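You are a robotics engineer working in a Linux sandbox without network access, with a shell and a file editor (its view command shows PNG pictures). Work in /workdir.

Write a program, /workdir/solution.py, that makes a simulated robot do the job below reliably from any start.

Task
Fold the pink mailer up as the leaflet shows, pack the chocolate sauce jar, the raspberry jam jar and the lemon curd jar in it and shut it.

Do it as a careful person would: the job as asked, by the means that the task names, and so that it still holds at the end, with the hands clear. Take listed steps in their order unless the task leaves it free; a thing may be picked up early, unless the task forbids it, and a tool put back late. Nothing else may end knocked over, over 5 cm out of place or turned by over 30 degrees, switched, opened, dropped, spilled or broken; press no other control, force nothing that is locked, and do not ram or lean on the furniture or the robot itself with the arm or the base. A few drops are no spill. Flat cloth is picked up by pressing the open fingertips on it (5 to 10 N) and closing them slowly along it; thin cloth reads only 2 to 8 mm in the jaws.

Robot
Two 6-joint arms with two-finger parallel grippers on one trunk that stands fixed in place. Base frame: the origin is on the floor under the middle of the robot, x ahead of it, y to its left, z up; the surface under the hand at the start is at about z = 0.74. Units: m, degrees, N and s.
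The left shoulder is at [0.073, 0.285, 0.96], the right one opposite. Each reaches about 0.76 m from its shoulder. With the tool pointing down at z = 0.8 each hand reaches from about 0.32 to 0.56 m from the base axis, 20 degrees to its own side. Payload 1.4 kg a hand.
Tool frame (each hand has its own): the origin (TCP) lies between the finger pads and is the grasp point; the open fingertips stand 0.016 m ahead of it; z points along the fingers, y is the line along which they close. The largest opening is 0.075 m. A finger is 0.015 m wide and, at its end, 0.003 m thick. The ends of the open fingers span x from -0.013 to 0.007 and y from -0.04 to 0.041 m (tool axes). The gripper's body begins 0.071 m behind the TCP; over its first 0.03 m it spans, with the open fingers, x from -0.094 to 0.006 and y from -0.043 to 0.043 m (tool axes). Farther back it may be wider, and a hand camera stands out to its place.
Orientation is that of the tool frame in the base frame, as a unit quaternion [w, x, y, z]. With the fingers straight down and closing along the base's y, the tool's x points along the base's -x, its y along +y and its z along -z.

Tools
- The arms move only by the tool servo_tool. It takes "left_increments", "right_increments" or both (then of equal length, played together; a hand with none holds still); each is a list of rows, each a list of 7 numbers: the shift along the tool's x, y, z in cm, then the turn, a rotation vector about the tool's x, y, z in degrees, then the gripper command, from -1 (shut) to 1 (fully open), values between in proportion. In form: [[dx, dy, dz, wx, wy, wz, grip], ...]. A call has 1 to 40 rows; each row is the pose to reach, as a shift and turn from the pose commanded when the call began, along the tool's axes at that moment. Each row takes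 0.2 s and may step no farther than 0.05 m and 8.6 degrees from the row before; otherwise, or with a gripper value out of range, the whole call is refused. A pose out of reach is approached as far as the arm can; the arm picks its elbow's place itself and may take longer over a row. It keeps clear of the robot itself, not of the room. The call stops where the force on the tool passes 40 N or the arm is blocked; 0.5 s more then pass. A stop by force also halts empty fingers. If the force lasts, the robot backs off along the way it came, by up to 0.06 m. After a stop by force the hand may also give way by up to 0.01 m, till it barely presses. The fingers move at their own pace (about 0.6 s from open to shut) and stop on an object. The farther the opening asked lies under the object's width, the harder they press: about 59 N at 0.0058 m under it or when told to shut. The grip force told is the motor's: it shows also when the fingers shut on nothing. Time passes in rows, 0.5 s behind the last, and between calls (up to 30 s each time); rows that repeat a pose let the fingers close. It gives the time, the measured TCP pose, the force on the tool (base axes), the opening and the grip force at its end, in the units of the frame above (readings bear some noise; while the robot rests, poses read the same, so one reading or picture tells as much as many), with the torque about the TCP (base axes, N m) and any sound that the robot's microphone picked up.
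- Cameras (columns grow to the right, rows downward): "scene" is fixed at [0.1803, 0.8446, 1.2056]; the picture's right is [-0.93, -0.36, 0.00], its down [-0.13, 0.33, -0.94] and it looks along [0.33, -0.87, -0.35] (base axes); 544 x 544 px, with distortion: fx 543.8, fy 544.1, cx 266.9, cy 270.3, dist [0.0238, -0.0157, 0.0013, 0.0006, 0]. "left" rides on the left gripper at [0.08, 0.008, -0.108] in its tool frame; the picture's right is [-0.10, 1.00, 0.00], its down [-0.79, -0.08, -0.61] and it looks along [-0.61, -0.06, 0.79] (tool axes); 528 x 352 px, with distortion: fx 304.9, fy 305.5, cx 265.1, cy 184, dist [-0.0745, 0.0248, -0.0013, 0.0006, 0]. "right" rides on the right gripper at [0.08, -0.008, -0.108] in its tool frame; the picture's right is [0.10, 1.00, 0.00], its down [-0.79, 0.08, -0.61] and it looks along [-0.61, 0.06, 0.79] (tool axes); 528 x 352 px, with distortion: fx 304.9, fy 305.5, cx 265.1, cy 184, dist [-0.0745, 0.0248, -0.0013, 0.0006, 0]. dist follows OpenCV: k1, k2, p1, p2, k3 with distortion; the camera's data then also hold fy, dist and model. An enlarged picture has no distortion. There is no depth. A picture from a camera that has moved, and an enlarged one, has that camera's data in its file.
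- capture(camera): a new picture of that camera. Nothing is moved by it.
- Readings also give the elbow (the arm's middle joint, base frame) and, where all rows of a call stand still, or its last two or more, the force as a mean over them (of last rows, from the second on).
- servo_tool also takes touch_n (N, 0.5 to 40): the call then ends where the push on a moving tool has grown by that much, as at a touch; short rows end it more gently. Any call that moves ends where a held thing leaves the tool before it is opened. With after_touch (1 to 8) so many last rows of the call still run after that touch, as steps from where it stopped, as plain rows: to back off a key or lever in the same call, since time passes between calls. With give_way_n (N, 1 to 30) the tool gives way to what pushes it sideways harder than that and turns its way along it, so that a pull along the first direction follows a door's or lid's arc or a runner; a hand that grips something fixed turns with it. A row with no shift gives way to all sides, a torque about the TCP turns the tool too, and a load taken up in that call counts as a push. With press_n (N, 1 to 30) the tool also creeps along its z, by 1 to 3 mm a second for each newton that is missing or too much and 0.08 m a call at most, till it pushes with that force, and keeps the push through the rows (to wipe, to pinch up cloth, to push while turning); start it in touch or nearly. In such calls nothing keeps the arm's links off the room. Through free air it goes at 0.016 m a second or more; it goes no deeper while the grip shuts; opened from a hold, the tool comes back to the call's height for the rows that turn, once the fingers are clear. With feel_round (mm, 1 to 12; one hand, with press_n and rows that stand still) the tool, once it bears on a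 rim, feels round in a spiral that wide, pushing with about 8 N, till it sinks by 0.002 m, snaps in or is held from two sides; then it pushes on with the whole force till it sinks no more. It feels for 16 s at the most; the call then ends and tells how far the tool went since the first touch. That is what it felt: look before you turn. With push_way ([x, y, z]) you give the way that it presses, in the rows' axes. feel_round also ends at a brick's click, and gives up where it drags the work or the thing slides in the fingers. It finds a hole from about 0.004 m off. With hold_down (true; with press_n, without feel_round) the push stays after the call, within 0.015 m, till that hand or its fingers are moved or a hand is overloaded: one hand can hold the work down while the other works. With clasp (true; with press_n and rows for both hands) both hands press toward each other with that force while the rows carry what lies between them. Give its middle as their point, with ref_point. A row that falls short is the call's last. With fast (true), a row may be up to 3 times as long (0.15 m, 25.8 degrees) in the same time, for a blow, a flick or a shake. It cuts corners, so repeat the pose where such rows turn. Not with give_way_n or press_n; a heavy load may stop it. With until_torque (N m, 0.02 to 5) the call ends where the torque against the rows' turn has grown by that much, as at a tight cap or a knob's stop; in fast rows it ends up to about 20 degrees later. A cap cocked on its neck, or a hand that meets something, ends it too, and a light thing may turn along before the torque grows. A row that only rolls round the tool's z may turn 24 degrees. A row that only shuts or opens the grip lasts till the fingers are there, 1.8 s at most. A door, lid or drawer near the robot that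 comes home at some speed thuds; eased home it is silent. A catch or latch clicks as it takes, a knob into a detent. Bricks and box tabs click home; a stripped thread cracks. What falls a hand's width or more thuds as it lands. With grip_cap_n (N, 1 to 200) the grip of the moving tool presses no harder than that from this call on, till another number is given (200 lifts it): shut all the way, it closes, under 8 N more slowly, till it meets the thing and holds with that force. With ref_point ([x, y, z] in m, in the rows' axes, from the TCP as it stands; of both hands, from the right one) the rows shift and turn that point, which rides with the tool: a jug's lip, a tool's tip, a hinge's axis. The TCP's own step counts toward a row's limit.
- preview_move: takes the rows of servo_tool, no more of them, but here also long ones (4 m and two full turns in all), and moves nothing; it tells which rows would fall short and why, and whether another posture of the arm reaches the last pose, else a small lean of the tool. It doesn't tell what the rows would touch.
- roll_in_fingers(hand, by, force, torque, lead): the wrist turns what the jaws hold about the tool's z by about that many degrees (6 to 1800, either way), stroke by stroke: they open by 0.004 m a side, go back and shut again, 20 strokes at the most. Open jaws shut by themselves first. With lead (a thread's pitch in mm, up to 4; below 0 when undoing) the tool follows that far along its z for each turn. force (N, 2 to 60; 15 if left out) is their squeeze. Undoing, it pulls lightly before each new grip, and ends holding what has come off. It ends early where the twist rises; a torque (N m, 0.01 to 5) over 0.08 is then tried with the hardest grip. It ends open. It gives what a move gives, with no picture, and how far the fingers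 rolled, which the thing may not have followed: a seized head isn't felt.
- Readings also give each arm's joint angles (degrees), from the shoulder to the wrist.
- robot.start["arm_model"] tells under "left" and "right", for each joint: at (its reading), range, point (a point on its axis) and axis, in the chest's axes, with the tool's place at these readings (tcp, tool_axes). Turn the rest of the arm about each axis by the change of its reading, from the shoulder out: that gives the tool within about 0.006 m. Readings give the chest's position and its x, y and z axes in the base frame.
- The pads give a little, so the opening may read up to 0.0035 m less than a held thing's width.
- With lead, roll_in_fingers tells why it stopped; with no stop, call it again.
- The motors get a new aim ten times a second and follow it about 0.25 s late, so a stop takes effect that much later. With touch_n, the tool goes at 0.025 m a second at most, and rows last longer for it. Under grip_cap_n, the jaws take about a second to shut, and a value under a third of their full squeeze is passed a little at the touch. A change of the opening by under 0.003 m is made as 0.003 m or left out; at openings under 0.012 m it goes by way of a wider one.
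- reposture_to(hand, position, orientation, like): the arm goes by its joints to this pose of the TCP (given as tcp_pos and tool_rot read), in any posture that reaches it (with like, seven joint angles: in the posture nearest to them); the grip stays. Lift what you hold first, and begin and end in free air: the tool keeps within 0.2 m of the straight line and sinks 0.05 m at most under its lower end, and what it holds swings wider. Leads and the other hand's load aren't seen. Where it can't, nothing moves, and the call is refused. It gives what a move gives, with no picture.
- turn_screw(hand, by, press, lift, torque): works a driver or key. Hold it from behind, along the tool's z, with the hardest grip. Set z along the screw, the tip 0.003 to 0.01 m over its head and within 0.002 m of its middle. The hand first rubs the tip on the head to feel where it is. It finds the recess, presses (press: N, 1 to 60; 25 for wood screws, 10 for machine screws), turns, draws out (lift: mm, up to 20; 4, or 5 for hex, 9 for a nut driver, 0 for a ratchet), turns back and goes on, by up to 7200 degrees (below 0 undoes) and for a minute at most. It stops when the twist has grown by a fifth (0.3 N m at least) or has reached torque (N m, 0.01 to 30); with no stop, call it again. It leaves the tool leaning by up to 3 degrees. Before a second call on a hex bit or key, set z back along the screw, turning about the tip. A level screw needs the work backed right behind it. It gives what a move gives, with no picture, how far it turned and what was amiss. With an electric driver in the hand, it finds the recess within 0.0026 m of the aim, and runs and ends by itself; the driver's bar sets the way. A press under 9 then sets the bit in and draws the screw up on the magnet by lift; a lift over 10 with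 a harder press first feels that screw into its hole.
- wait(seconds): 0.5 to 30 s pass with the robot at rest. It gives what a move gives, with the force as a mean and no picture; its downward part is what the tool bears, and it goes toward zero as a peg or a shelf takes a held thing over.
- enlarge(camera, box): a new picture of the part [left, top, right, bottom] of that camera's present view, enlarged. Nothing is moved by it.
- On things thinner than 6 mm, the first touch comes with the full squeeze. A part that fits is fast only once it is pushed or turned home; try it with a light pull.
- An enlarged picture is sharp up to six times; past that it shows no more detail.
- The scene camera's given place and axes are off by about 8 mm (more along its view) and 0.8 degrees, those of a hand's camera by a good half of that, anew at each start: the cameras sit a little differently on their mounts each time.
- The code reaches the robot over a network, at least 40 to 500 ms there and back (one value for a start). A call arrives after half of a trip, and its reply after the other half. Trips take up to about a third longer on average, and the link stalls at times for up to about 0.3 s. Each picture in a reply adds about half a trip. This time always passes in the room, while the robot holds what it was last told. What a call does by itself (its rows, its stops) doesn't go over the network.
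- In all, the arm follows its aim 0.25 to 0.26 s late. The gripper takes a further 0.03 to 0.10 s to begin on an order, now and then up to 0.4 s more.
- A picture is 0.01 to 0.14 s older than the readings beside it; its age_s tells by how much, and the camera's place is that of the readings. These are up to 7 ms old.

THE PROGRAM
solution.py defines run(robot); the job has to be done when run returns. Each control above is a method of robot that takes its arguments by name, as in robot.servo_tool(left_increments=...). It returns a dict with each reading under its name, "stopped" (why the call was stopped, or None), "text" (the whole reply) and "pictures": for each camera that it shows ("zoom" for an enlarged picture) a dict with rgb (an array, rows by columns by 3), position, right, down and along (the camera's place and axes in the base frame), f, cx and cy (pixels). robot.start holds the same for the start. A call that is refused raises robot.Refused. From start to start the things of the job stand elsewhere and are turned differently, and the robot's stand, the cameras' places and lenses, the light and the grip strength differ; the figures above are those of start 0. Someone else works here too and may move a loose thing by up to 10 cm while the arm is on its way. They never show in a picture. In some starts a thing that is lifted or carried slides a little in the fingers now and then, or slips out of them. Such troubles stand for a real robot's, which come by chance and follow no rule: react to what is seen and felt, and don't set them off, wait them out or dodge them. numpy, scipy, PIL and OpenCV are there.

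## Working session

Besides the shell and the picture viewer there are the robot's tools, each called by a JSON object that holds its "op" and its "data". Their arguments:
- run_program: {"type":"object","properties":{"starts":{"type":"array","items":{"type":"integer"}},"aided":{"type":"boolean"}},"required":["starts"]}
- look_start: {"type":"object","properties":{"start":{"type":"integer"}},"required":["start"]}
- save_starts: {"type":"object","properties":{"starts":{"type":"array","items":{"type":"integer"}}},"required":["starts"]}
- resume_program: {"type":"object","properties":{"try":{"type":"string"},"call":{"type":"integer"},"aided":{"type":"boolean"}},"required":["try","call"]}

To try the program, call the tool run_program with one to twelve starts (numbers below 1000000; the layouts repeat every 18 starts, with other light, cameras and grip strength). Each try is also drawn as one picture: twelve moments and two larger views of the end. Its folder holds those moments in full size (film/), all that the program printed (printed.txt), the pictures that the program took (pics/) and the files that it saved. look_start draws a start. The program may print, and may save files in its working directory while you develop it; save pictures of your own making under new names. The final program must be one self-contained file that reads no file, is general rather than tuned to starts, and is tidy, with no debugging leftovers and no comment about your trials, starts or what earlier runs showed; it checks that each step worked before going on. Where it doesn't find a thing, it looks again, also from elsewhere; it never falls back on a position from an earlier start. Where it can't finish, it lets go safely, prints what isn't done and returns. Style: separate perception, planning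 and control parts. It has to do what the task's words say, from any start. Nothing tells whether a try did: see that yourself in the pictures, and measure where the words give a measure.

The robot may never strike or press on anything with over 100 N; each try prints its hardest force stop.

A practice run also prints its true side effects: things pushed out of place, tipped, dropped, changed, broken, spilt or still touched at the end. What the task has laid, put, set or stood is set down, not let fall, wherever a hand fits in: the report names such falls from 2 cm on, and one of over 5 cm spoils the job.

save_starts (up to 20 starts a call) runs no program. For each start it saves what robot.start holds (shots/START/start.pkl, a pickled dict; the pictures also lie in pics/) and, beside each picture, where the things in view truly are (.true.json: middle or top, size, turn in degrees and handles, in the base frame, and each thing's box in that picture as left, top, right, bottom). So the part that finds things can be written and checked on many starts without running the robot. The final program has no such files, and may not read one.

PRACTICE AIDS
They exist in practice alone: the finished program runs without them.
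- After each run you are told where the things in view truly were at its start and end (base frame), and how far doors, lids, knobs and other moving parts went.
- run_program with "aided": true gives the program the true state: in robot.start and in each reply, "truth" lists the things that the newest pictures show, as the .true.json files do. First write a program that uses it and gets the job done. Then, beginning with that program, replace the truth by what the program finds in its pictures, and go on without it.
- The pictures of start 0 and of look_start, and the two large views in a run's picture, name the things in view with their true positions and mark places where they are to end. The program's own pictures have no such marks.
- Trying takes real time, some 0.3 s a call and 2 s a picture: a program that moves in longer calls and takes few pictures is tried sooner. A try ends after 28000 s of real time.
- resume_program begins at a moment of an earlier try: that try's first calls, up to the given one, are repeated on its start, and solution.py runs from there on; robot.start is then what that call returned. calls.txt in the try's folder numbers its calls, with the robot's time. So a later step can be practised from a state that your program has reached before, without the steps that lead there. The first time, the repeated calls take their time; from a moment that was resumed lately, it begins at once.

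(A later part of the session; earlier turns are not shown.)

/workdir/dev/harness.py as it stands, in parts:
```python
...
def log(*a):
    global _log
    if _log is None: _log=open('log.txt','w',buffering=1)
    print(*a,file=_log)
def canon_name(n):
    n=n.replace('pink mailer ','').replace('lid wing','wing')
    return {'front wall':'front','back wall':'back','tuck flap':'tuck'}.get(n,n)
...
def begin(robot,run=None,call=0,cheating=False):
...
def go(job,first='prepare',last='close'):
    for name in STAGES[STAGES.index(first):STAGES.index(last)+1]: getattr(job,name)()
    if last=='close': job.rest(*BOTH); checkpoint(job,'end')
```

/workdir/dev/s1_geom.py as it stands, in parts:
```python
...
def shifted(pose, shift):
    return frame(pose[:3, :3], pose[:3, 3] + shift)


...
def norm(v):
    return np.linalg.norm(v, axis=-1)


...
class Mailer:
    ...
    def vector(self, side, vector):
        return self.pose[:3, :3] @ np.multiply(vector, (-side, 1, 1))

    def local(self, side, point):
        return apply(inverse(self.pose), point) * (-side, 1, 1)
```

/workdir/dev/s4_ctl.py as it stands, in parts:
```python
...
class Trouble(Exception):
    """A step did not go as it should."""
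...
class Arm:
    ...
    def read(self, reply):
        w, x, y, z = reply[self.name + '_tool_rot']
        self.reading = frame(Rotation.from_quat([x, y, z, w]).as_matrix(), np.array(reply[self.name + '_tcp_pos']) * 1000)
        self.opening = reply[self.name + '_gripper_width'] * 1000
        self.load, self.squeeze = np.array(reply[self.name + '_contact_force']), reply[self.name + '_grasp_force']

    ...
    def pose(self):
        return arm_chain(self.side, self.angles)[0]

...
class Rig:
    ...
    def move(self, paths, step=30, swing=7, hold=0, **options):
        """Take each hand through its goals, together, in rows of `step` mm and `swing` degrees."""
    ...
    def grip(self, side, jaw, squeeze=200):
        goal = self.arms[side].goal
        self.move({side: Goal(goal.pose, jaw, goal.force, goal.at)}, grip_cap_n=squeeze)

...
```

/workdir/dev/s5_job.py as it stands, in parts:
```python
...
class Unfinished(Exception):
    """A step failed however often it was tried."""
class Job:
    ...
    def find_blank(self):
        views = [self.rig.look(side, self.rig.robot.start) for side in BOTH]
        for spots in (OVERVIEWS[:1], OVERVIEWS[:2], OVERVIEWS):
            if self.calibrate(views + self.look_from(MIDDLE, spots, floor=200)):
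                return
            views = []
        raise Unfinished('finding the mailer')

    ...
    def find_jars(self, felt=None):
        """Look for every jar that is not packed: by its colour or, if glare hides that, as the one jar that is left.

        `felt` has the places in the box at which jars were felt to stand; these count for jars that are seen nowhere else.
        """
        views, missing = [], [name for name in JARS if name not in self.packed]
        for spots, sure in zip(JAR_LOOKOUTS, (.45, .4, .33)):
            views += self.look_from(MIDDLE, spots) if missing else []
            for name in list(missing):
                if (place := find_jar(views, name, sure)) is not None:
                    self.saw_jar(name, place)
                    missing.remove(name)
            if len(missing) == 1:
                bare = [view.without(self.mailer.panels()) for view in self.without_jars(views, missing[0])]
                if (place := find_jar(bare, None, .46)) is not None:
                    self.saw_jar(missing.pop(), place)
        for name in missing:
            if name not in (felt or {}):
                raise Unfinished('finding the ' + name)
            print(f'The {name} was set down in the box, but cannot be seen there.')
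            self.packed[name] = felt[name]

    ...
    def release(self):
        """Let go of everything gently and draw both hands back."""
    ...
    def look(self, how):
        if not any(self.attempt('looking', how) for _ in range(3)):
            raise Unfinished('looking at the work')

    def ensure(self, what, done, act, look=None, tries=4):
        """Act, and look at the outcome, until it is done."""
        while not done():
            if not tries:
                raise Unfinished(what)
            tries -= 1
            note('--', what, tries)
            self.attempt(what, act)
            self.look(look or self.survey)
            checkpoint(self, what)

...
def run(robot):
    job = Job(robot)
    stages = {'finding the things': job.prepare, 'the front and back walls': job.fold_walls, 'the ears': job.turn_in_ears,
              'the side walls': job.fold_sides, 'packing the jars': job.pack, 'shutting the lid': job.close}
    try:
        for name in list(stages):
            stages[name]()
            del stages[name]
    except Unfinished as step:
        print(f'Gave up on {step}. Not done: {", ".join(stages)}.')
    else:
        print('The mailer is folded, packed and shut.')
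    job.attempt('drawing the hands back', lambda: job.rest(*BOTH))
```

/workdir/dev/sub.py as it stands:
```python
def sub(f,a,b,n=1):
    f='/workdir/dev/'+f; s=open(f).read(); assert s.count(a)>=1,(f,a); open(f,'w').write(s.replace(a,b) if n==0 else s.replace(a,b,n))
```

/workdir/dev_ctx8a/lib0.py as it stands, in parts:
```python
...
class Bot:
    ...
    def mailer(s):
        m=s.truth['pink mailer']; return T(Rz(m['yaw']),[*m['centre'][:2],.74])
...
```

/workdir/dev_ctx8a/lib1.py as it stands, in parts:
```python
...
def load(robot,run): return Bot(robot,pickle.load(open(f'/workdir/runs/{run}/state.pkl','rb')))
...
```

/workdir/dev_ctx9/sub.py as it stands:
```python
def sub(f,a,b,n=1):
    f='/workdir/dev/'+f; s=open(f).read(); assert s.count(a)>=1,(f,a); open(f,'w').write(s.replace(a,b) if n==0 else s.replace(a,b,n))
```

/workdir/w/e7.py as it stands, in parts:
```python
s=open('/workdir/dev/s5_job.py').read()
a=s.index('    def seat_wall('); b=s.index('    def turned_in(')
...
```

```bash
cd /workdir && cat dev/s1_geom.py
```

```text
"""Fold a roll-end mailer, pack three jars in it and shut it.

Lengths are in mm and angles in degrees. The mailer's frame lies on the table under the middle of its
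base: X to its right, Y toward its lid, Z up. Strokes are written for the left side (side = -1) and
mirrored for the right one (side = +1).
"""
import copy
import re

import cv2
import numpy as np
from scipy.optimize import least_squares
from scipy.spatial import cKDTree
from scipy.spatial.transform import Rotation

# ----------------------------------------------------------------------------------------------
# Geometry
# ----------------------------------------------------------------------------------------------
def note(*a): pass                                                                      # DEV
UP = np.array([0., 0., 1.])
LEFT, RIGHT = BOTH = -1, 1
TABLE = 740.0


def turn(vector):
    return Rotation.from_rotvec(np.array(vector, float), degrees=True).as_matrix()


def turn_of(matrix):
    return Rotation.from_matrix(matrix).as_rotvec(degrees=True)


def frame(rotation=np.eye(3), position=(0, 0, 0)):
    pose = np.eye(4)
    pose[:3, :3], pose[:3, 3] = rotation, position
    return pose


def inverse(pose):
    return frame(pose[:3, :3].T, -pose[:3, :3].T @ pose[:3, 3])


def apply(pose, points):
    return np.asarray(points, float) @ pose[:3, :3].T + pose[:3, 3]


def nudge(pose, x):
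    """The pose shifted by x[:3] and turned by x[3:6] in its own axes."""
    return pose @ frame(turn(x[3:6]), x[:3])


def difference(a, b):
    d = inverse(a) @ b
    return np.r_[d[:3, 3], turn_of(d[:3, :3])]


def between(a, b, share):
    return nudge(a, difference(a, b) * share)


def shifted(pose, shift):
    return frame(pose[:3, :3], pose[:3, 3] + shift)


def on_table(x, y, yaw):
    return frame(turn(UP * yaw), (x, y, TABLE))


def polar(angle):
    return np.array([np.cos(np.radians(angle)), np.sin(np.radians(angle))])


def norm(v):
    return np.linalg.norm(v, axis=-1)


def ramp(value, low, high):
    return np.clip((value - low) / (high - low), 0, 1)


def block(xs, ys, zs):
    return [(x, y, z) for x in xs for y in ys for z in zs]


def filled(corners):
    """Points all through a convex solid."""
    corners = np.array(corners, float)
    return np.concatenate([np.linspace(a, b, int(norm(b - a) / 18) + 2) for k, a in enumerate(corners) for b in corners[:k]])


# ----------------------------------------------------------------------------------------------
# Model of the arms
# ----------------------------------------------------------------------------------------------
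UPPER_ARM, FOREARM, ELBOW_KINK, WRIST, HAND, FINGER_OFFSET = 264.1, 252.1, np.radians(13.74), 74.0, 166.3, 44.0
JOINT_LOW = np.array([-148, -88, 2, -88, 2, -118.])
JOINT_HIGH = np.array([148, 118, 175, 88, 178, 118.])
STIFFNESS = np.radians([80, 80, 80, 10, 10, 10.])       # N m per degree of the servos
FLEX = np.array([.04, .04, .04, .9, .9, .9])             # degrees per N m that the motors do not see
OPENING = 75.0
TIP = np.array([0, 0, 16.])
FINGER = np.array([(5, 0, 16), (5, 2.4, 16), (-4, 0, 16), (-4, 2.4, 16), (5, 7, -11), (5, 22.4, -48), (5, 22.4, -71),
                   (5, 2.5, -71), (-15, 0, 4), (-45, 1.5, -27), (-94, 2.5, -57), (-94, 20, -57), (-94, 20, -71)])
FINGER_EDGES = np.concatenate([np.linspace(a, b, 28) for a, b in (
    ((5, 0, 16), (5, 0, -38)), ((5, 2.4, 16), (5, 7, -11)), ((5, 7, -11), (5, 18, -38)),
    ((-4, 0, 16), (-45, 1.5, -27)), ((-4, 2.4, 16), (-45, 9, -27)))])
FINGER_SILHOUETTE = [[(5, 59.86, -48), (5, 44.54, -11.43), (4.75, 39.88, 16), (4, 37.5, 16)],
                     [(-4, 37.5, 18.5), (-15, 36.86, 4.14), (-45, 39.04, -27)]]
FINGER_SOLID = filled(FINGER)
HAND_SOLIDS = [filled(block((-94, 6), (-43, 43), (-71, -101))), filled(block((-72, -16), (-28, 28), (-101, -200))),
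               filled(block((72, 102), (-22, 22), (-100, -135)))]
WRIST_SOLID = filled(block((-76, 45), (-25, 25), (-25, 25)))


def arm_base(side):
    return np.array([60.2, -300. * side, 960.])


def joints_for(side, pose):
    """Joint angles that put the tool at the pose, and the reach that is left over."""
    x, z = pose[:3, 0], pose[:3, 2]
    wrist = pose[:3, 3] - HAND * z - FINGER_OFFSET * x - arm_base(side)
    azimuth = np.arctan2(wrist[1], wrist[0])
    out = np.array([np.cos(azimuth), np.sin(azimuth), 0])
    pitch = np.arctan2(z @ out, z[2]) % (2 * np.pi)
    a, b = wrist @ out - 20 - WRIST * np.sin(pitch), wrist[2] - WRIST * np.cos(pitch)
    bend = np.arccos(np.clip((a * a + b * b - UPPER_ARM ** 2 - FOREARM ** 2) / (2 * UPPER_ARM * FOREARM), -1, 1))
    shoulder = np.arctan2(a, b) - np.arctan2(FOREARM * np.sin(bend), UPPER_ARM + FOREARM * np.cos(bend))
    elbow = bend + ELBOW_KINK
    x0 = np.cos(pitch) * out - np.sin(pitch) * UP
    swing = np.arccos(np.clip(z[0] * out[1] - z[1] * out[0], -1, 1))
    roll = np.arctan2(np.cross(x, x0) @ z, x0 @ x)
    angles = np.degrees([-azimuth, shoulder, elbow, pitch - shoulder - elbow, swing, roll])
    return angles, UPPER_ARM + FOREARM - np.hypot(a, b)


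def arm_chain(side, angles):
    """Tool pose, and a point and the direction of each joint's axis."""
    a, b, c, d, e, f = np.radians(angles)
    out, across = np.array([np.cos(a), -np.sin(a), 0]), np.array([np.sin(a), np.cos(a), 0])

    def way(pitch):
        return np.sin(pitch) * out + np.cos(pitch) * UP
    links = [arm_base(side), 20 * out, UPPER_ARM * way(b), FOREARM * way(b + c - ELBOW_KINK), WRIST * way(b + c + d), np.zeros(3)]
    points = np.cumsum(links, axis=0)
    x0, z = way(b + c + d + np.pi / 2), np.sin(e) * way(b + c + d) - np.cos(e) * across
    x = np.cos(f) * x0 + np.sin(f) * np.cross(x0, z)
    pose = frame(np.c_[x, np.cross(z, x), z], points[5] + HAND * z + FINGER_OFFSET * x)
    return pose, points, np.array([-UP, across, across, across, -x0, -z])


def joint_torques(points, axes, at, force):
    return (axes * np.cross((at - points) / 1000, force)).sum(1)


def gravity_torques(side, angles):
    pose, p, axes = arm_chain(side, angles)
    masses = [(1.3, (p[1] + p[2]) / 2), (1.0, (p[2] + p[3]) / 2), (.45, (p[3] + p[4]) / 2),
              (.35, p[4] + 20 * pose[:3, 2]), (.65, p[4] + pose[:3, :3] @ (10, 0, 75))]
    return sum(joint_torques(p, axes, at, -9.81 * mass * UP) * (np.arange(6) <= k + 1) for k, (mass, at) in enumerate(masses))


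def comfort(side, pose):
    """How far the pose keeps from the arm's limits; below 0 it is out of reach."""
    angles, slack = joints_for(side, pose)
    return min(slack / 3, (angles - JOINT_LOW).min(), (JOINT_HIGH - angles).min())


def hand_solids(opening):
    return [(FINGER_SOLID + (0, opening / 2, 0)) * (1, which, 1) for which in (1, -1)] + HAND_SOLIDS


def hand_points(side, pose, opening):
    """Points all through the fingers, the hand, its camera and the wrist's housing."""
    _, points, axes = arm_chain(side, joints_for(side, pose)[0])
    housing = frame(np.c_[-axes[4], axes[3], np.cross(axes[3], axes[4])], points[4])
    return np.r_[apply(pose, np.concatenate(hand_solids(opening))), apply(housing, WRIST_SOLID)]


def hand_rotation(head, pitch=0, roll=0):
    """head: where the hand's camera looks, from X; pitch points the fingers that way, roll to the left of it."""
    return turn(UP * head) @ turn((roll, 0, 0)) @ turn((0, -pitch, 0)) @ np.diag([-1., 1, -1])


class Goal:
    """A true tool pose, an opening (None: as it is) and a force that the tool's point `at` is to exert there."""

    def __init__(self, pose, jaw=None, force=(0, 0, 0), at=TIP):
        self.pose, self.jaw, self.force, self.at = pose, jaw, np.array(force, float), np.array(at, float)


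def finger_tip(which, opening):
    return np.array([0, which * opening / 2, 16])


# ----------------------------------------------------------------------------------------------
# Model of the mailer and the jars
# ----------------------------------------------------------------------------------------------
CARD = 3.0
JAR_RADIUS, JAR_HEIGHT = 22., 39.
LID_RADIUS, LID_HEIGHT = 21.5, 33.5


def blank_panels():
    """name -> (parent, hinge point, hinge direction, cut lines, outline), all in the flat blank."""
    def mirrored(points):
        return [(-x, y) for x, y in points]

    def flipped(points):
        return [(x, -y) for x, y in points]

    def strip(x, y0, y1):
        return [(x, y0), (x, y1), (-x, y1), (-x, y0)]
    notch = [(11 * c, -119.3 + 11 * s) for c, s in polar(np.linspace(0, 180, 7)).T]
    lip = [(100, -119.3), *notch, (-100, -119.3)]
    tuck = [(86.6, 229.3), (86.7, 262), (85, 269.6), (80.5, 276.5), (73.2, 281.5), (65.5, 283.2)]
    tuck += mirrored(tuck)[::-1]
    slot = [(93.9, 17.5), (93.9, 41.5), (99, 41.5), (99, 17.5), (93.9, 17.5)]
    slots = [slot, mirrored(slot), flipped(slot), flipped(mirrored(slot))]
    ear = [(100, -116.5), (126, -115), (151.3, -101), (151.3, -63.2), (147.7, -59.6), (100, -59.6)]
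    outer = [(103.3, 56.2), (108.5, 57.6), (166.3, 57.6)]
    top = [(166.3, 53.6), (173, 53.3)]
    inner = [(173, 53.3), (233, 50.4), (233, 40.8), (236, 38.3), (236, 20.6), (233, 18.4)]
    inner += flipped(inner)[::-1]
    wing = [(92.1, 121.7), (100.5, 122.7), (108.6, 126.1), (118.2, 132.8), (128, 142.7), (138.6, 157), (145, 167.2),
            (145, 201.8), (92.1, 221)]
    panels = {'base': (None, (0, 56.5), (-1, 0), slots, strip(103.3, -56.5, 56.5)),
              'front': ('base', (0, -56.5), (-1, 0), [lip], [(100, -56.5), *lip, (-100, -56.5)]),
              'back': ('base', (0, 56.5), (1, 0), [], strip(100, 56.5, 119.4)),
              'lid': ('back', (0, 119.4), (1, 0), [], strip(92.1, 119.4, 229.3)),
              'tuck': ('lid', (0, 229.3), (1, 0), [tuck], tuck)}
    for side in (LEFT, RIGHT):
        sided = mirrored if side == LEFT else list
        for name, parent, x, cuts, outline in (
                ('front ear', 'front', 100, [ear], ear),
                ('back ear', 'back', 100, [flipped(ear)], flipped(ear)),
                ('outer wall', 'base', 103.3, [outer, flipped(outer)], outer + flipped(outer)[::-1]),
                ('wall top', part(side, 'outer wall'), 166.3, [top, flipped(top)], top + flipped(top)[::-1]),
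                ('inner wall', part(side, 'wall top'), 173, [inner], inner),
                ('wing', 'lid', 92.1, [wing], wing)):
            panels[part(side, name)] = (parent, (side * x, 0), (0, -side), [sided(c) for c in cuts], sided(outline))
    return panels


def part(side, name=''):
    return ('left ' if side == LEFT else 'right ') + name


PANELS = blank_panels()
NAMES = list(PANELS)
MAP_ORIGIN = np.array([250, 130])


def panel_map():
    """Half-millimetre raster of the flat blank that holds each panel's number."""
    numbers = np.full((860, 1000), -1, np.int32)
    shapes = [(PANELS[name][4], k) for k, name in enumerate(NAMES)] + [(slot, -1) for slot in PANELS['base'][3]]
    for outline, number in shapes:
        cv2.fillPoly(numbers, [np.round((np.array(outline) + MAP_ORIGIN) * 2).astype(np.int32)], number)
    return numbers


PANEL_MAP = panel_map()


def panel_at(xy):
    cell = np.clip(np.round((xy + MAP_ORIGIN) * 2).astype(int), 0, np.array(PANEL_MAP.shape[::-1]) - 1)
    return PANEL_MAP[cell[..., 1], cell[..., 0]]


def rim_samples():
    """Points along all edges: panel number, that of the panel hinged there or -1, place, direction, outward direction."""
    rows = []
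    for number, (parent, point, axis, cuts, outline) in enumerate(PANELS.values()):
        crease = [corner for corner in outline if abs(np.subtract(corner, point) @ np.abs(axis)[::-1]) < .1]
        for cut, other in [(cut, -1) for cut in cuts] + ([(crease, NAMES.index(parent))] if parent else []):
            for a, b in zip(np.array(cut[:-1], float), np.array(cut[1:], float)):
                length = norm(b - a)
                along = (b - a) / length
                out = np.array([along[1], -along[0]])
                if panel_at((a + b) / 2 + 1.2 * out) == number:
                    out = -out
                count = round(length / 3) if length > 4 else 0
                rows += [(number, other, *(a + (b - a) * (k + .5) / count + out * (other >= 0)), 0, *along, 0, *out, 0) for k in range(count)]
    rows = np.array(rows)
    return *rows[:, :2].T.astype(int), rows[:, 2:5], rows[:, 5:8], rows[:, 8:11]


def outline_samples():
    outlines = [np.array([(*corner, 0) for corner in panel[4]]) for panel in PANELS.values()]
    outlines = [np.concatenate([np.linspace(a, b, int(norm(b - a) / 30) + 1, endpoint=False) for a, b in zip(o, np.roll(o, -1, 0))])
                for o in outlines]
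    return np.repeat(np.arange(len(outlines)), [len(o) for o in outlines]), np.concatenate(outlines)


def face_samples(step):
    grid = np.stack(np.meshgrid(np.arange(-240, 241, step), np.arange(-115, 290, step), [0.]), -1).reshape(-1, 3)
    numbers = panel_at(grid[:, :2])
    return numbers[numbers >= 0], grid[numbers >= 0]


RIM_PANEL, RIM_NEIGHBOUR, RIM_POINT, RIM_ALONG, RIM_OUT = rim_samples()
OUTLINE_PANEL, OUTLINE_POINT = outline_samples()
FACE_PANEL, FACE_POINT = face_samples(12)


def hinge(point, axis, angle):
    rotation, point = turn(np.array([*axis, 0.]) * angle), np.array([*point, 0.])
    return frame(rotation, point - rotation @ point)


def panel_frames(angles):
    """For each panel, the pose that takes it from the flat blank to its place in the mailer's frame."""
    frames = {None: frame(position=UP * CARD / 2)}
    for name, (parent, point, axis, _, _) in PANELS.items():
        frames[name] = frames[parent] @ hinge(point, axis, angles.get(name, 0.))
    return np.array([frames[name] for name in NAMES])


def placed(frames, numbers, points):
    return np.einsum('nij,nj->ni', frames[numbers, :3, :3], points) + frames[numbers, :3, 3]


def in_sight(frames, eye, points, numbers):
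    """Which points are not hidden from the eye by a panel other than their own."""
    eyes = np.einsum('pji,pj->pi', frames[:, :3, :3], eye - frames[:, :3, 3])[:, None]
    local = np.einsum('pji,pnj->pni', frames[:, :3, :3], points[None] - frames[:, None, :3, 3])
    crosses = local[..., 2] * eyes[..., 2] < 0
    share = eyes[..., 2] / np.where(crosses, eyes[..., 2] - local[..., 2], 1)
    hit = panel_at(eyes[..., :2] + (local[..., :2] - eyes[..., :2]) * share[..., None])
    each = np.arange(len(frames))[:, None]
    return ~(crosses & (hit == each) & (each != numbers)).any(0)


def named(side, name):
    return name if name in PANELS else part(side, name)


class Mailer:
    """Where the mailer lies and how far each crease is folded; the base's angle is its tilt about its back edge."""

    def __init__(self, place, angles=()):
        self.place = np.array(place, float)
        self.pose = on_table(*self.place)
        self.angles = dict(dict.fromkeys(NAMES, 0.), **dict(angles))

    def but(self, angles):
        return Mailer(self.place, {**self.angles, **angles})

    def at(self, place):
        return Mailer(place, self.angles)

    def angle(self, side, name):
        return self.angles[named(side, name)]

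    def point(self, name, flat):
        """Where a point of a panel is in the mailer's frame."""
        return apply(panel_frames(self.angles)[NAMES.index(name)], flat)

    def hand(self, side, point, head, pitch=0, roll=0, at=TIP):
        """Tool pose that puts the tool's point `at` on a point, all as written for the left side."""
        if side == RIGHT:
            point, head, roll, at = np.multiply(point, (-1, 1, 1)), 180 - head, -roll, np.multiply(at, (1, -1, 1))
        rotation = hand_rotation(head, pitch, roll)
        return self.pose @ frame(rotation, point - rotation @ at)

    def against(self, side, name, flat, head, pitch=0, roll=0, force=0, jaw=0, at=TIP, face=1):
        """Goal at which the fingers, their point `at` by a panel's point, bear on its outer (1) or inner (-1) face."""
        number = NAMES.index(named(side, name))
        panel = self.pose @ panel_frames(self.angles)[number]
        pose = self.hand(side, self.local(side, apply(panel, (-side * flat[0], flat[1], 0))), head, pitch, roll, at)
        fingers = np.concatenate([(FINGER_EDGES + (0, jaw / 2, 0)) * (1, which, 1) for which in (1, -1) if which * at[1] * side <= 0])
        points = apply(inverse(panel) @ pose, fingers)
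        depth = (face * points[panel_at(points[:, :2]) == number, 2]).max(initial=0) + CARD / 2
        push = face * panel[:3, 2]
        return Goal(shifted(pose, -depth * push), jaw, force * push, np.multiply(at, (1, -side, 1)))

    def cloud(self):
        frames = panel_frames(self.angles)
        return apply(self.pose, np.r_[placed(frames, FACE_PANEL, FACE_POINT), placed(frames, RIM_PANEL, RIM_POINT)])

    def panels(self):
        outline = apply(self.pose, placed(panel_frames(self.angles), OUTLINE_PANEL, OUTLINE_POINT))
        return [outline[OUTLINE_PANEL == number] for number in range(len(NAMES))]

    def vector(self, side, vector):
        return self.pose[:3, :3] @ np.multiply(vector, (-side, 1, 1))

    def local(self, side, point):
        return apply(inverse(self.pose), point) * (-side, 1, 1)
```

```bash
cd /workdir && for d in runs/0[6-9]*; do f=$d/log.txt; [ -f $f ] || continue; awk -v d=$d '/^-- /{st=$0} /left the tool/{ if (st ~ /packing|room|parking/) print d, st, $0 } /took /{n++} END{ if(n>0) printf "%s took=%d\n", d, n > "/dev/stderr"}' $f; done 2>w/took.txt | cut -c1-160; awk -F= '{s+=$2} END{print NR, s}' w/took.txt; echo; for d in runs/08[6-9]* runs/09*; do f=$d/log.txt; [ -f $f ] || continue; echo $d $(grep -c "left the tool" $f) $(grep -E "took|lowered" $f | grep -v "lowered [lr] \[ *-1[0-9] " | awk '{for(i=1;i<=NF;i++) if($i ~ /^w[0-9]/) printf "%s ", $i}' | sed 's/\/[0-9]*//g; s/w//g' | cut -c1-130); done
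```

```text
runs/061_start17 -- making room 1 #81 STOP stopped in row 10 (right hand): the held thing left the tool; the commanded pose is now the measured one
runs/061_start17 -- making room 1 TROUBLE stopped in row 10 (right hand): the held thing left the tool; the commanded pose is now the measured one
29 125

runs/086_start234 2 0.0 42.7 42.7 42.7 42.7 42.3 42.3 42.3 42.3 42.7 42.7 42.7 42.7 42.3 42.3 42.3 42.3 42.3 42.3 42.3 42.3
runs/086_start238 5 42.6 42.6 42.6 42.6 42.6 42.6 42.6 42.6 42.6 42.6 42.6 42.6 42.6 42.6 42.6 42.6 42.6 42.6 42.6 42.6
runs/086_start247 3 42.6 42.6 42.6 42.6 42.4 42.4 42.4 42.4 42.4 42.4 42.4 42.4 42.6 42.6 42.6 42.6 42.6 42.6 42.6 42.6
runs/086_start251 1 42.7 42.7 42.7 42.7 42.5 42.5 42.5 42.5 42.8 42.8 42.8 42.8 42.5 42.5 42.5 42.5 42.7 42.5 42.5 42.5
runs/087_start231 0
runs/088_start231 0
runs/089_start239 2 42.4 42.4 42.4 42.4 42.4 42.4 42.4 42.4 42.4 42.4 42.4 42.4 42.4 42.4 42.4 42.4 42.4 42.4 42.4 42.4
runs/089_start240 1 42.8 42.8 42.8 42.8 42.5 42.5 42.5 42.5
runs/089_start241 1 42.7 42.7 42.7 42.7 42.5 42.5 42.5 42.5 42.7 42.7 42.7 42.7 42.5 42.5 42.5 42.5 42.5 42.5 42.5 42.5 42.7 42.5 42.5 42.5
runs/089_start243 0 42.5 42.5 42.5 42.5 42.0 42.0 42.0 42.0 42.5 42.5 42.5 42.5 42.5 42.5 42.5 42.5 42.7 42.7 42.7 42.7 42.5 42.5 42.5 42.5
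runs/090_start231 0
runs/091_start231 0
runs/092_start231 0
runs/093_start245 1 42.7 42.7 42.7 42.7 42.7 42.7 42.7 42.7 42.7 42.7 42.7 42.7 42.7 42.7 42.7 42.7 42.5 42.5 42.5 42.5 42.5 42.5 42.5 42.5
runs/093_start246 1 42.8 42.8 42.8 42.8 42.8 42.8 42.8 42.8 42.4 42.4 42.4 42.4 42.6 42.6 42.6 42.6 42.8 42.8 42.8 42.8 42.4 42.4 42.4 42.4
runs/093_start248 1 42.6 42.6 42.6 42.6 42.6 42.6 42.6 42.6 42.6 42.6 42.6 42.6 42.6 42.6 42.6 42.6 42.6 42.6 42.6
runs/093_start249 0 42.8 42.8 42.8 42.8 42.8 42.8 42.8 42.8 42.8 42.8 42.8 42.8 42.8 42.8 42.8 42.8 42.5 42.5 42.5 42.5
runs/094_start250 0 42.5 41.8 41.8 42.5 42.5 42.5 42.5 42.5 42.5 42.5 42.5 42.5 42.5 42.5 42.5 42.8 42.5 42.5 42.5
runs/094_start258 1 42.6 42.6 42.6 42.6 42.6 42.6 42.6 42.6 42.6 42.6 42.6 42.6 42.6 42.6 42.6 42.6 42.6 42.6 42.6 42.6
runs/094_start266 5 42.6 42.6 42.6 42.6 42.4 42.4 42.4 42.4 42.8 42.8 42.8 42.8 42.4 42.4 42.4 42.4 42.6 42.6 42.6 42.6
runs/094_start271 0 42.6 42.6 42.6 42.6 42.6 42.6 42.6 42.6 42.6 42.6 42.6 42.6 42.3 42.3 42.3 42.3 42.3 42.3 42.3 42.3
```

```bash
cd /workdir && grep -n -E "took|lowered|packing|TROUBLE|STOP" runs/093_start248/log.txt | cut -c1-200 | tail -32
```

```text
14:#64 took lemon curd jar r [-293  183   24] miss [1 1 0] w42.6/28 F [ 0 -1  1] (371 31 -104) 
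15:#69 lowered r [-344  157   38] miss [ 0 -2 -4] w42.6/28 F [ 0  0 -1] (371 31 -104) 
16:#70 lowered r [-345  157   32] miss [ 0 -2 -4] w42.6/28 F [ 0  0 -1] (371 31 -104) 
17:#71 lowered r [-345  157   25] miss [ 1 -2 -4] w42.6/28 F [0 0 0] (371 31 -104) 
28:#95 took raspberry jam jar l [-195   76   23] miss [1 0 1] w42.6/27 F [1 2 0] (371 31 -104) 
29:#100 lowered l [-358   -4   38] miss [ 1 -2 -4] w42.6/27 F [ 1 -2  0] (370 31 -103) 
30:#101 lowered l [-358   -4   32] miss [ 0 -2 -4] w42.6/28 F [ 0  0 -2] (370 31 -103) 
31:#102 lowered l [-358   -4   25] miss [ 1 -2 -4] w42.6/27 F [1 0 0] (370 31 -103) 
50:#160 STOP stopped in row 9 (right hand): the held thing left the tool; the commanded pose is now the measured one
243:-- packing the raspberry jam jar 5
245:#688 took raspberry jam jar l [-344  102   22] miss [-1  1  2] w42.6/27 F [ 0 -1  2] (352 35 -89) lid:-20
246:#697 lowered l [-45  12  50] miss [ -3  -1 -13] w42.6/27 F [-2 -1 14] (366 -50 -84) lid:-19
247:#698 lowered l [-45  13  49] miss [ -3  -2 -18] w42.6/27 F [-4 -2 18] (367 -50 -84) lid:-19
252:== CK 720 packing the raspberry jam jar t=1406.9 (367 -50 -84) lid:-19
255:-- packing the chocolate sauce jar 5
263:#745 took chocolate sauce jar r [-378  221   26] miss [ 1 -1 -2] w42.6/28 F [0 1 2] (352 43 -90) lid:-18
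264:#751 lowered r [  1 -11  39] miss [-1  0 -2] w42.6/28 F [ 0 -1 -1] (352 43 -90) lid:-18
265:#752 lowered r [  1 -10  32] miss [-1 -1 -1] w42.6/28 F [0 0 0] (352 43 -90) lid:-18
266:#753 lowered r [  1 -10  31] miss [-1 -1 -7] w42.6/29 F [-1 -1  3] (352 43 -90) lid:-18
271:== CK 775 packing the chocolate sauce jar t=1513.9 (352 43 -90) lid:-18
274:-- packing the lemon curd jar 5
276:#781 took lemon curd jar r [-384   94   23] miss [0 1 1] w42.6/27 F [ 0 -1  0] (352 43 -90) lid:-18
277:#790 lowered r [-47  13  41] miss [-1 -2 -4] w42.6/27 F [ 0 -1  0] (352 43 -90) lid:-18
278:#791 lowered r [-47  12  35] miss [-1 -1 -4] w42.6/27 F [0 0 0] (352 43 -90) lid:-18
279:#792 lowered r [-47  13  29] miss [-1 -2 -5] w42.6/27 F [-1  0  1] (353 42 -90) lid:-18
284:== CK 806 packing the lemon curd jar t=1573.5 (356 41 -88) lid:-18
328:#931 lowered l [-13 -61 128] miss [ 0  1 -3] w74.5/0 F [-1  0  2] (357 42 -90) lW:99 lid:46 rW:100 tuck:67
```

```bash
cd /workdir && sed -n 1,60p runs/061_start17/log.txt | cut -c1-220 | grep -v "^   jar [a-z]" | head -50; sed -n 243,256p runs/093_start248/log.txt | cut -c1-220; sed -n 686,700p runs/093_start248/calls.txt | cut -c1-200
```

```text
calibration [2.5 1.7 2.6 2.4 2.2 2.2 2.1 2.1 2.8 1.9 1.2 1.5] [290.8  -7.7 -60.5]
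calibration [2.5 1.7 2.6 2.4 2.2 2.2 2.1 2.  2.7 1.9 1.2 1.5] [290.8  -7.7 -60.6]
frame offset [-2.2 -4.7 -1.6]
== CK 51 calibrated t=82.6 (291 -8 -61) 
   error [ 0. -0.  0.] 
   jars rasp [475. 459.] choc [ 559. -276.] lemo [ 479. -243.] | true rasp [481.4 457.3] t0 choc [ 564.7 -273.2] t0 lemo [ 480.6 -240.9] t0
-- making room 0
#57 took chocolate sauce jar r [-366  106   23] miss [0 0 1] w42.5/28 F [0 1 1] (291 -8 -61) 
#63 set chocolate sauce jar r [-361  -38   24] miss [-2  5  0] w42.5/27 F [1 0 3] (291 -8 -61) 
== CK 73 making room t=115.1 (291 -8 -61) 
   error [ 0. -0.  0.] 
   jars rasp [474. 460.] lemo [ 479. -242.] choc [ 436. -341.] | true rasp [481.4 457.3] t0 choc [ 438.9 -339.8] t0 lemo [ 480.6 -240.9] t0
-- making room 1
#79 took lemon curd jar r [-297   49   21] miss [1 1 3] w42.5/29 F [ 1 -2  2] (291 -8 -61) 
#81 STOP stopped in row 10 (right hand): the held thing left the tool; the commanded pose is now the measured one
TROUBLE stopped in row 10 (right hand): the held thing left the tool; the commanded pose is now the measured one
== CK 93 making room t=143.6 (291 -8 -61) 
   error [ 0. -0.  0.] 
   jars rasp [473. 458.] choc [ 437. -342.] lemo [ 393. -273.] | true rasp [481.4 457.3] t0 choc [ 438.9 -339.8] t0 lemo [ 392.7 -270.5] t0
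-- making room 2
#98 took lemon curd jar r [-279  -41   25] miss [-1  1 -1] w42.5/28 F [-1  1  0] (291 -8 -61) 
#104 set lemon curd jar r [-271 -178   26] miss [ 1  1 -2] w42.5/28 F [2 1 7] (291 -8 -61) 
== CK 114 making room t=177.3 (291 -8 -61) 
   error [ 0. -0.  0.] 
   jars rasp [473. 459.] choc [ 437. -341.] lemo [ 273. -330.] | true rasp [481.4 457.3] t0 choc [ 438.9 -339.8] t0 lemo [ 273.1 -328.3] t0
   survey 0.96 0.99
-- lifting the front wall 0
-- moving the mailer 0
   glance 0.96 0.99 3347 [ 0.7 -0.  -0.1]
   survey 0.96 0.99
== CK 145 moving the mailer t=222.4 (331 -21 -93) 
   error [-1.3  0.6 -0.2] 
-- moving the mailer 1
   glance 0.97 0.99 3238 [ 0.3 -0.6  0. ]
   survey 0.96 0.99
== CK 169 moving the mailer t=257.9 (338 -29 -115) 
   error [-1.7  0.7 -0.3] 
-- moving the mailer 2
   glance 0.96 0.99 3233 [ 0.5 -0.5 -0.1]
   survey 0.96 0.99
== CK 192 moving the mailer t=290.8 (353 -30 -120) 
   error [-1.4  0.5  0.1] 
   glance 0.62 0.97 877 [ 1.   1.5 -0.3]
#200 closed r [ 31 -56   6] miss [-3  4 -2] w66.2/11 F [ 1 -4 22] (351 -29 -120) 
#201 rolled r [ 30 -56   6] miss [-1 -1  7] w44.3/0 F [2 2 8] (354 -31 -120) front:11
-- packing the raspberry jam jar 5
   close look 0.49 [2. 0.]
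#688 took raspberry jam jar l [-344  102   22] miss [-1  1  2] w42.6/27 F [ 0 -1  2] (352 35 -89) lid:-20
#697 lowered l [-45  12  50] miss [ -3  -1 -13] w42.6/27 F [-2 -1 14] (366 -50 -84) lid:-19
#698 lowered l [-45  13  49] miss [ -3  -2 -18] w42.6/27 F [-4 -2 18] (367 -50 -84) lid:-19
   survey 0.83 0.98
   jar raspberry jam jar 0.00 None
   jar chocolate sauce jar 0.53 [ 568. -335.]
   jar lemon curd jar 0.67 [ 442. -342.]
== CK 720 packing the raspberry jam jar t=1406.9 (367 -50 -84) lid:-19
   error [-2.   0.  -0.4] lfe+7 lbe-33 rbe-12
   jars choc [ 568. -335.] lemo [ 442. -342.] rasp in [-48.  11.] | true rasp [363.4  79.2] t0 choc [ 568.7 -331.6] t0 lemo [ 440.7 -337.3] t0
-- packing the chocolate sauce jar 5
-- moving the mailer 6
686 1340.0 s servo_tool
687 1341.4 s servo_tool
688 1343.9 s servo_tool
689 1345.3 s servo_tool
690 1350.1 s servo_tool
691 1352.7 s servo_tool
692 1354.0 s servo_tool
693 1356.2 s servo_tool
694 1357.6 s servo_tool
695 1359.0 s servo_tool
696 1360.3 s servo_tool
697 1361.9 s servo_tool
698 1363.5 s servo_tool
699 1365.8 s servo_tool
700 1367.9 s servo_tool
```

```bash
cd /workdir && for r in 094_start271 093_start246 093_start249; do echo "== $r"; grep -n -B7 -A3 "STOP.*40 N" runs/$r/log.txt | cut -c1-170 | grep -v -E "survey|believed|error"; done; echo; grep -A40 "lifting the front wall 2" runs/094_start271/log.txt | cut -c1-150 | head -34
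```

```text
== 094_start271
43-== CK 154 moving the mailer t=213.2 
45-   glance 0.62 0.97 855 [ 0.6  1.6 -0.1]
46-#162 closed r [ 30 -53   6] miss [-1  1 -2] w66.7/9 F [-1 -5 22] 
47-#163 rolled r [ 28 -57   7] miss [0 0 7] w44.1/0 F [ 0  1 10] 
48-#166 closed r [ 29 -58   6] miss [-1  3 -2] w61.5/7 F [ 1 -5 21] 
49-#167 rolled r [ 28 -58   9] miss [ 1  7 -3] w57.1/10 F [ 2 -1 10] 
50:#170 STOP stopped in row 6 (right hand): the force on the tool passed its limit at 40 N (the readings are from after the stop); the commanded pose is now the measured 
51-TROUBLE stopped in row 6 (right hand): the force on the tool passed its limit at 40 N (the readings are from after the stop); the commanded pose is now the measured on
53-== CK 184 lifting the front wall t=286.4 
== 093_start246
55--- moving the mailer 5
56-   glance 0.96 0.99 3318 [ 0.7 -0.5  0.1]
58-== CK 182 moving the mailer t=243.1 (348 -27 -120) 
60-   glance 0.62 0.97 894 [ 0.6  1.  -0.3]
61:#190 STOP stopped in row 2 (right hand): the force on the tool passed its limit at 40 N (the readings are from after the stop); the commanded pose is now the measured 
62-TROUBLE stopped in row 2 (right hand): the force on the tool passed its limit at 40 N (the readings are from after the stop); the commanded pose is now the measured on
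64-== CK 204 lifting the front wall t=271.1 (347 -27 -120) 
== 093_start249
42-   glance 0.96 0.99 3400 [ 1.  -0.7  0.1]
44-== CK 154 moving the mailer t=199.9 (351 -28 -119) 
46-   glance 0.62 0.97 954 [-1.5  1.8  0. ]
47-#162 closed r [ 31 -53   6] miss [-2  2 -2] w69.1/8 F [ 0 -4 21] (350 -27 -119) 
48-#163 rolled r [ 30 -57   8] miss [-1 -1  7] w44.3/0 F [ 0  0 10] (350 -28 -119) front:10
49:#166 STOP stopped in row 2 (right hand): the force on the tool passed its limit at 40 N (the readings are from after the stop); the commanded pose is now the measured 
50-TROUBLE stopped in row 2 (right hand): the force on the tool passed its limit at 40 N (the readings are from after the stop); the commanded pose is now the measured on
52-== CK 180 lifting the front wall t=260.8 (350 -28 -119) front:10

-- lifting the front wall 2
-- moving the mailer 6
   glance 0.97 0.99 3061 [ 0.3 -0.  -0. ]
   survey 0.92 0.99
== CK 209 moving the mailer t=318.1 
   believed [ 352.3  -28.2 -119.4] front:29
   glance 0.64 0.98 857 [ 1.9  1.3 -0.1]
#220 closed r [ 31 -62   6] miss [ -2 -22  -3] w2.6/14 F [-1 -2 16] 
#221 pinched r [ 29 -60   5] miss [0 3 2] w2.0/59 F [-1 -2  8] 
   survey 0.90 0.98
== CK 233 lifting the front wall t=356.9 
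   believed [ 348.9  -36.2 -118.2] front:52
-- folding the front wall 3
   glance 0.86 0.97 894 [ 1.7  1.  -0.2]
#238 pinched front wall r [ 31 -61  38] miss [-2 -6 -5] w2.6/59 F [-2  0  1] 
#240 overbent r [ 31 -25  30] miss [-2 -8 -5] w2.6/59 F [-1  0  8] 
#241 overbent r [ 31 -20  27] miss [-2 -8 -9] w2.9/59 F [-1 -1 10] 
   survey 0.90 0.98
== CK 253 folding the front wall t=387.5 
   believed [ 356.4  -36.4 -118.7] front:76 rfe:-3
-- folding the front wall 2
   glance 0.87 0.97 915 [-0.6  1.2 -0.2]
#258 pinched front wall r [ 30 -60  37] miss [-1 -1 -2] w2.3/59 F [ 0  1 -1] 
#260 overbent r [ 30 -32  27] miss [-1 -1 -2] w2.3/59 F [-1 -1  8] 
#261 overbent r [ 30 -25  27] miss [-1 -3 -9] w2.6/59 F [-1 -2  8] 
   survey 0.89 0.98
== CK 273 folding the front wall t=417.3 
   believed [ 359.2  -35.7 -118.7] front:80 rfe:-3
-- folding the back wall 3
   glance 0.80 0.97 994 [-0.4  1.  -0.2]
#279 pinched front wall r [-51 -58  34] miss [ 0 -2  1] w2.3/59 F [0 0 0] 
#287 hold l [-60 104   9] miss [-3 -1 -3] w0.0/45 F [ 0  0 16] 
#289 sweep r [-53 -36  78] miss [2 0 0] w2.3/59 F [-3 -3 -2] 
#291 sweep r [-53  -1 107] miss [2 1 0] w2.3/59 F [-4 -4 -2] 
```

```bash
cd /workdir && grep -l "seems to have been moved" runs/*/log.txt | while read f; do echo $f $(grep -B3 "seems to have been moved" $f | grep -E "^--|glance|close look|TROUBLE" | cut -c1-70 | tr '\n' '|'); done; python3 - <<'E'
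import sys; sys.path.insert(0,'dev')
from sub import sub
sub('s5_job.py',"def ensure(self, what, done, act, look=None, tries=4):","def ensure(self, what, done, act, look=None, tries=6):")
sub('s5_job.py',"""    except Unfinished as step:
        print(f'Gave up on {step}. Not done: {", ".join(stages)}.')
    else:
""","""    except Exception as reason:
        print(f'Gave up: {reason}. Not done: {", ".join(stages)}.')
        job.release()
    else:
""")
sub('s5_job.py',"raise Unfinished(what)","raise Unfinished(what + ' did not succeed')")
sub('s5_job.py',"raise Unfinished('looking at the work')","raise Unfinished('the hands could not be posed to look')")
sub('s5_job.py',"raise Unfinished('finding the ' + name)","raise Unfinished(f'the {name} was not found')")
s=open('dev/s5_job.py').read().replace("raise Unfinished('finding the mailer')","raise Unfinished('the mailer was not found')"); open('dev/s5_job.py','w').write(s)
E
cat > dev/drops.py <<'E'
import sys; sys.path.insert(0,'/workdir/dev')
from harness import *
import json, glob
PLANS={7:{0:'in',1:'beside'},10:{0:'beside',2:'wall'},13:{1:'wall'},17:{0:'wallin',2:'in'}}
def layout(robot):
    me=[t for t in robot.start['truth'] if t['name']=='pink mailer'][0]
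    def d(k):
        t=[t for f in glob.glob(f'/workdir/shots/{k}/pics/*.true.json') for t in json.load(open(f))['things'] if t['name']=='pink mailer'][0]
        return norm(np.subtract(t['centre'],me['centre']))+abs(t['yaw']-me['yaw'])/300
    return min(PLANS,key=d)
def inject(plan):
    old=Job.set_jar
    def set_jar(job,side,pose,jaw=OPENING):
        how=plan.pop(len(job.packed),None) if jaw==52 else None
        if not how: return old(job,side,pose,jaw)
        rig=job.rig; x=job.mailer.local(side,pose[:3,3])[0]
        to={'in':x,'beside':-150,'wall':-112,'wallin':-88}[how]
        rig.move({side:shifted(pose,job.mailer.vector(side,(to-x,0,OVER_WALL)))},hold=1)
        log('INJECT drop',how,job.carried[0]); rig.arms[side].laden=False
        rig.grip(side,60); rig.move({side:rig.arms[side].goal},hold=4)
        raise Trouble('injected drop')
    Job.set_jar=set_jar
@guarded
def run(robot):
    inject(PLANS[layout(robot)])
    go(begin(robot))
E
cp dev/drops.py solution.py; python3 -c "
import sys; sys.path.insert(0,'/workdir'); import solution"; grep -n "Unfinished" dev/s5_job.py
```

```text
runs/075_start218/log.txt -- packing the raspberry jam jar 5| close look 0.06 [12. 18.]|TROUBLE the raspberry jam jar seems to have been moved|
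runs/075_start231/log.txt -- opening the lid 3|-- moving the mailer 6| glance 0.34 0.99 1174 [ 1.5 -0.3 1.7]|TROUBLE the mailer seems to have been moved|--|-- opening the lid 2|-- moving the mailer 6| glance 0.35 0.99 1194 [-0.8 -0.1 0.4]|TROUBLE the mailer seems to have been moved|--|-- opening the lid 1|-- moving the mailer 6| glance 0.32 0.99 1173 [-0.2 0.1 0.3]|TROUBLE the mailer seems to have been moved|--| glance 0.39 0.98 1112 [-0.6 -6.1 0.5]|TROUBLE the mailer seems to have been moved|
runs/086_start238/log.txt -- making room 6| close look 0.16 [-11. -18.]|TROUBLE the raspberry jam jar seems to have been moved|
runs/089_start241/log.txt -- making room 6| close look 0.20 [-5. 0.]|TROUBLE the raspberry jam jar seems to have been moved|--|-- shutting the lid 3| glance 0.65 0.52 62 [0.4 3.5 0.1]|TROUBLE the mailer seems to have been moved|
runs/093_start249/log.txt -- packing the raspberry jam jar 5| close look 0.17 [14. -2.]|TROUBLE the raspberry jam jar seems to have been moved|
runs/094_start258/log.txt -- making room 6| close look 0.17 [-1. 12.]|TROUBLE the lemon curd jar seems to have been moved|
11:class Unfinished(Exception):
100:        raise Unfinished('the mailer was not found')
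117:        raise Unfinished('the mailer was not found')
151:                raise Unfinished(f'the {name} was not found')
627:            raise Unfinished('the hands could not be posed to look')
633:                raise Unfinished(what + ' did not succeed')
```

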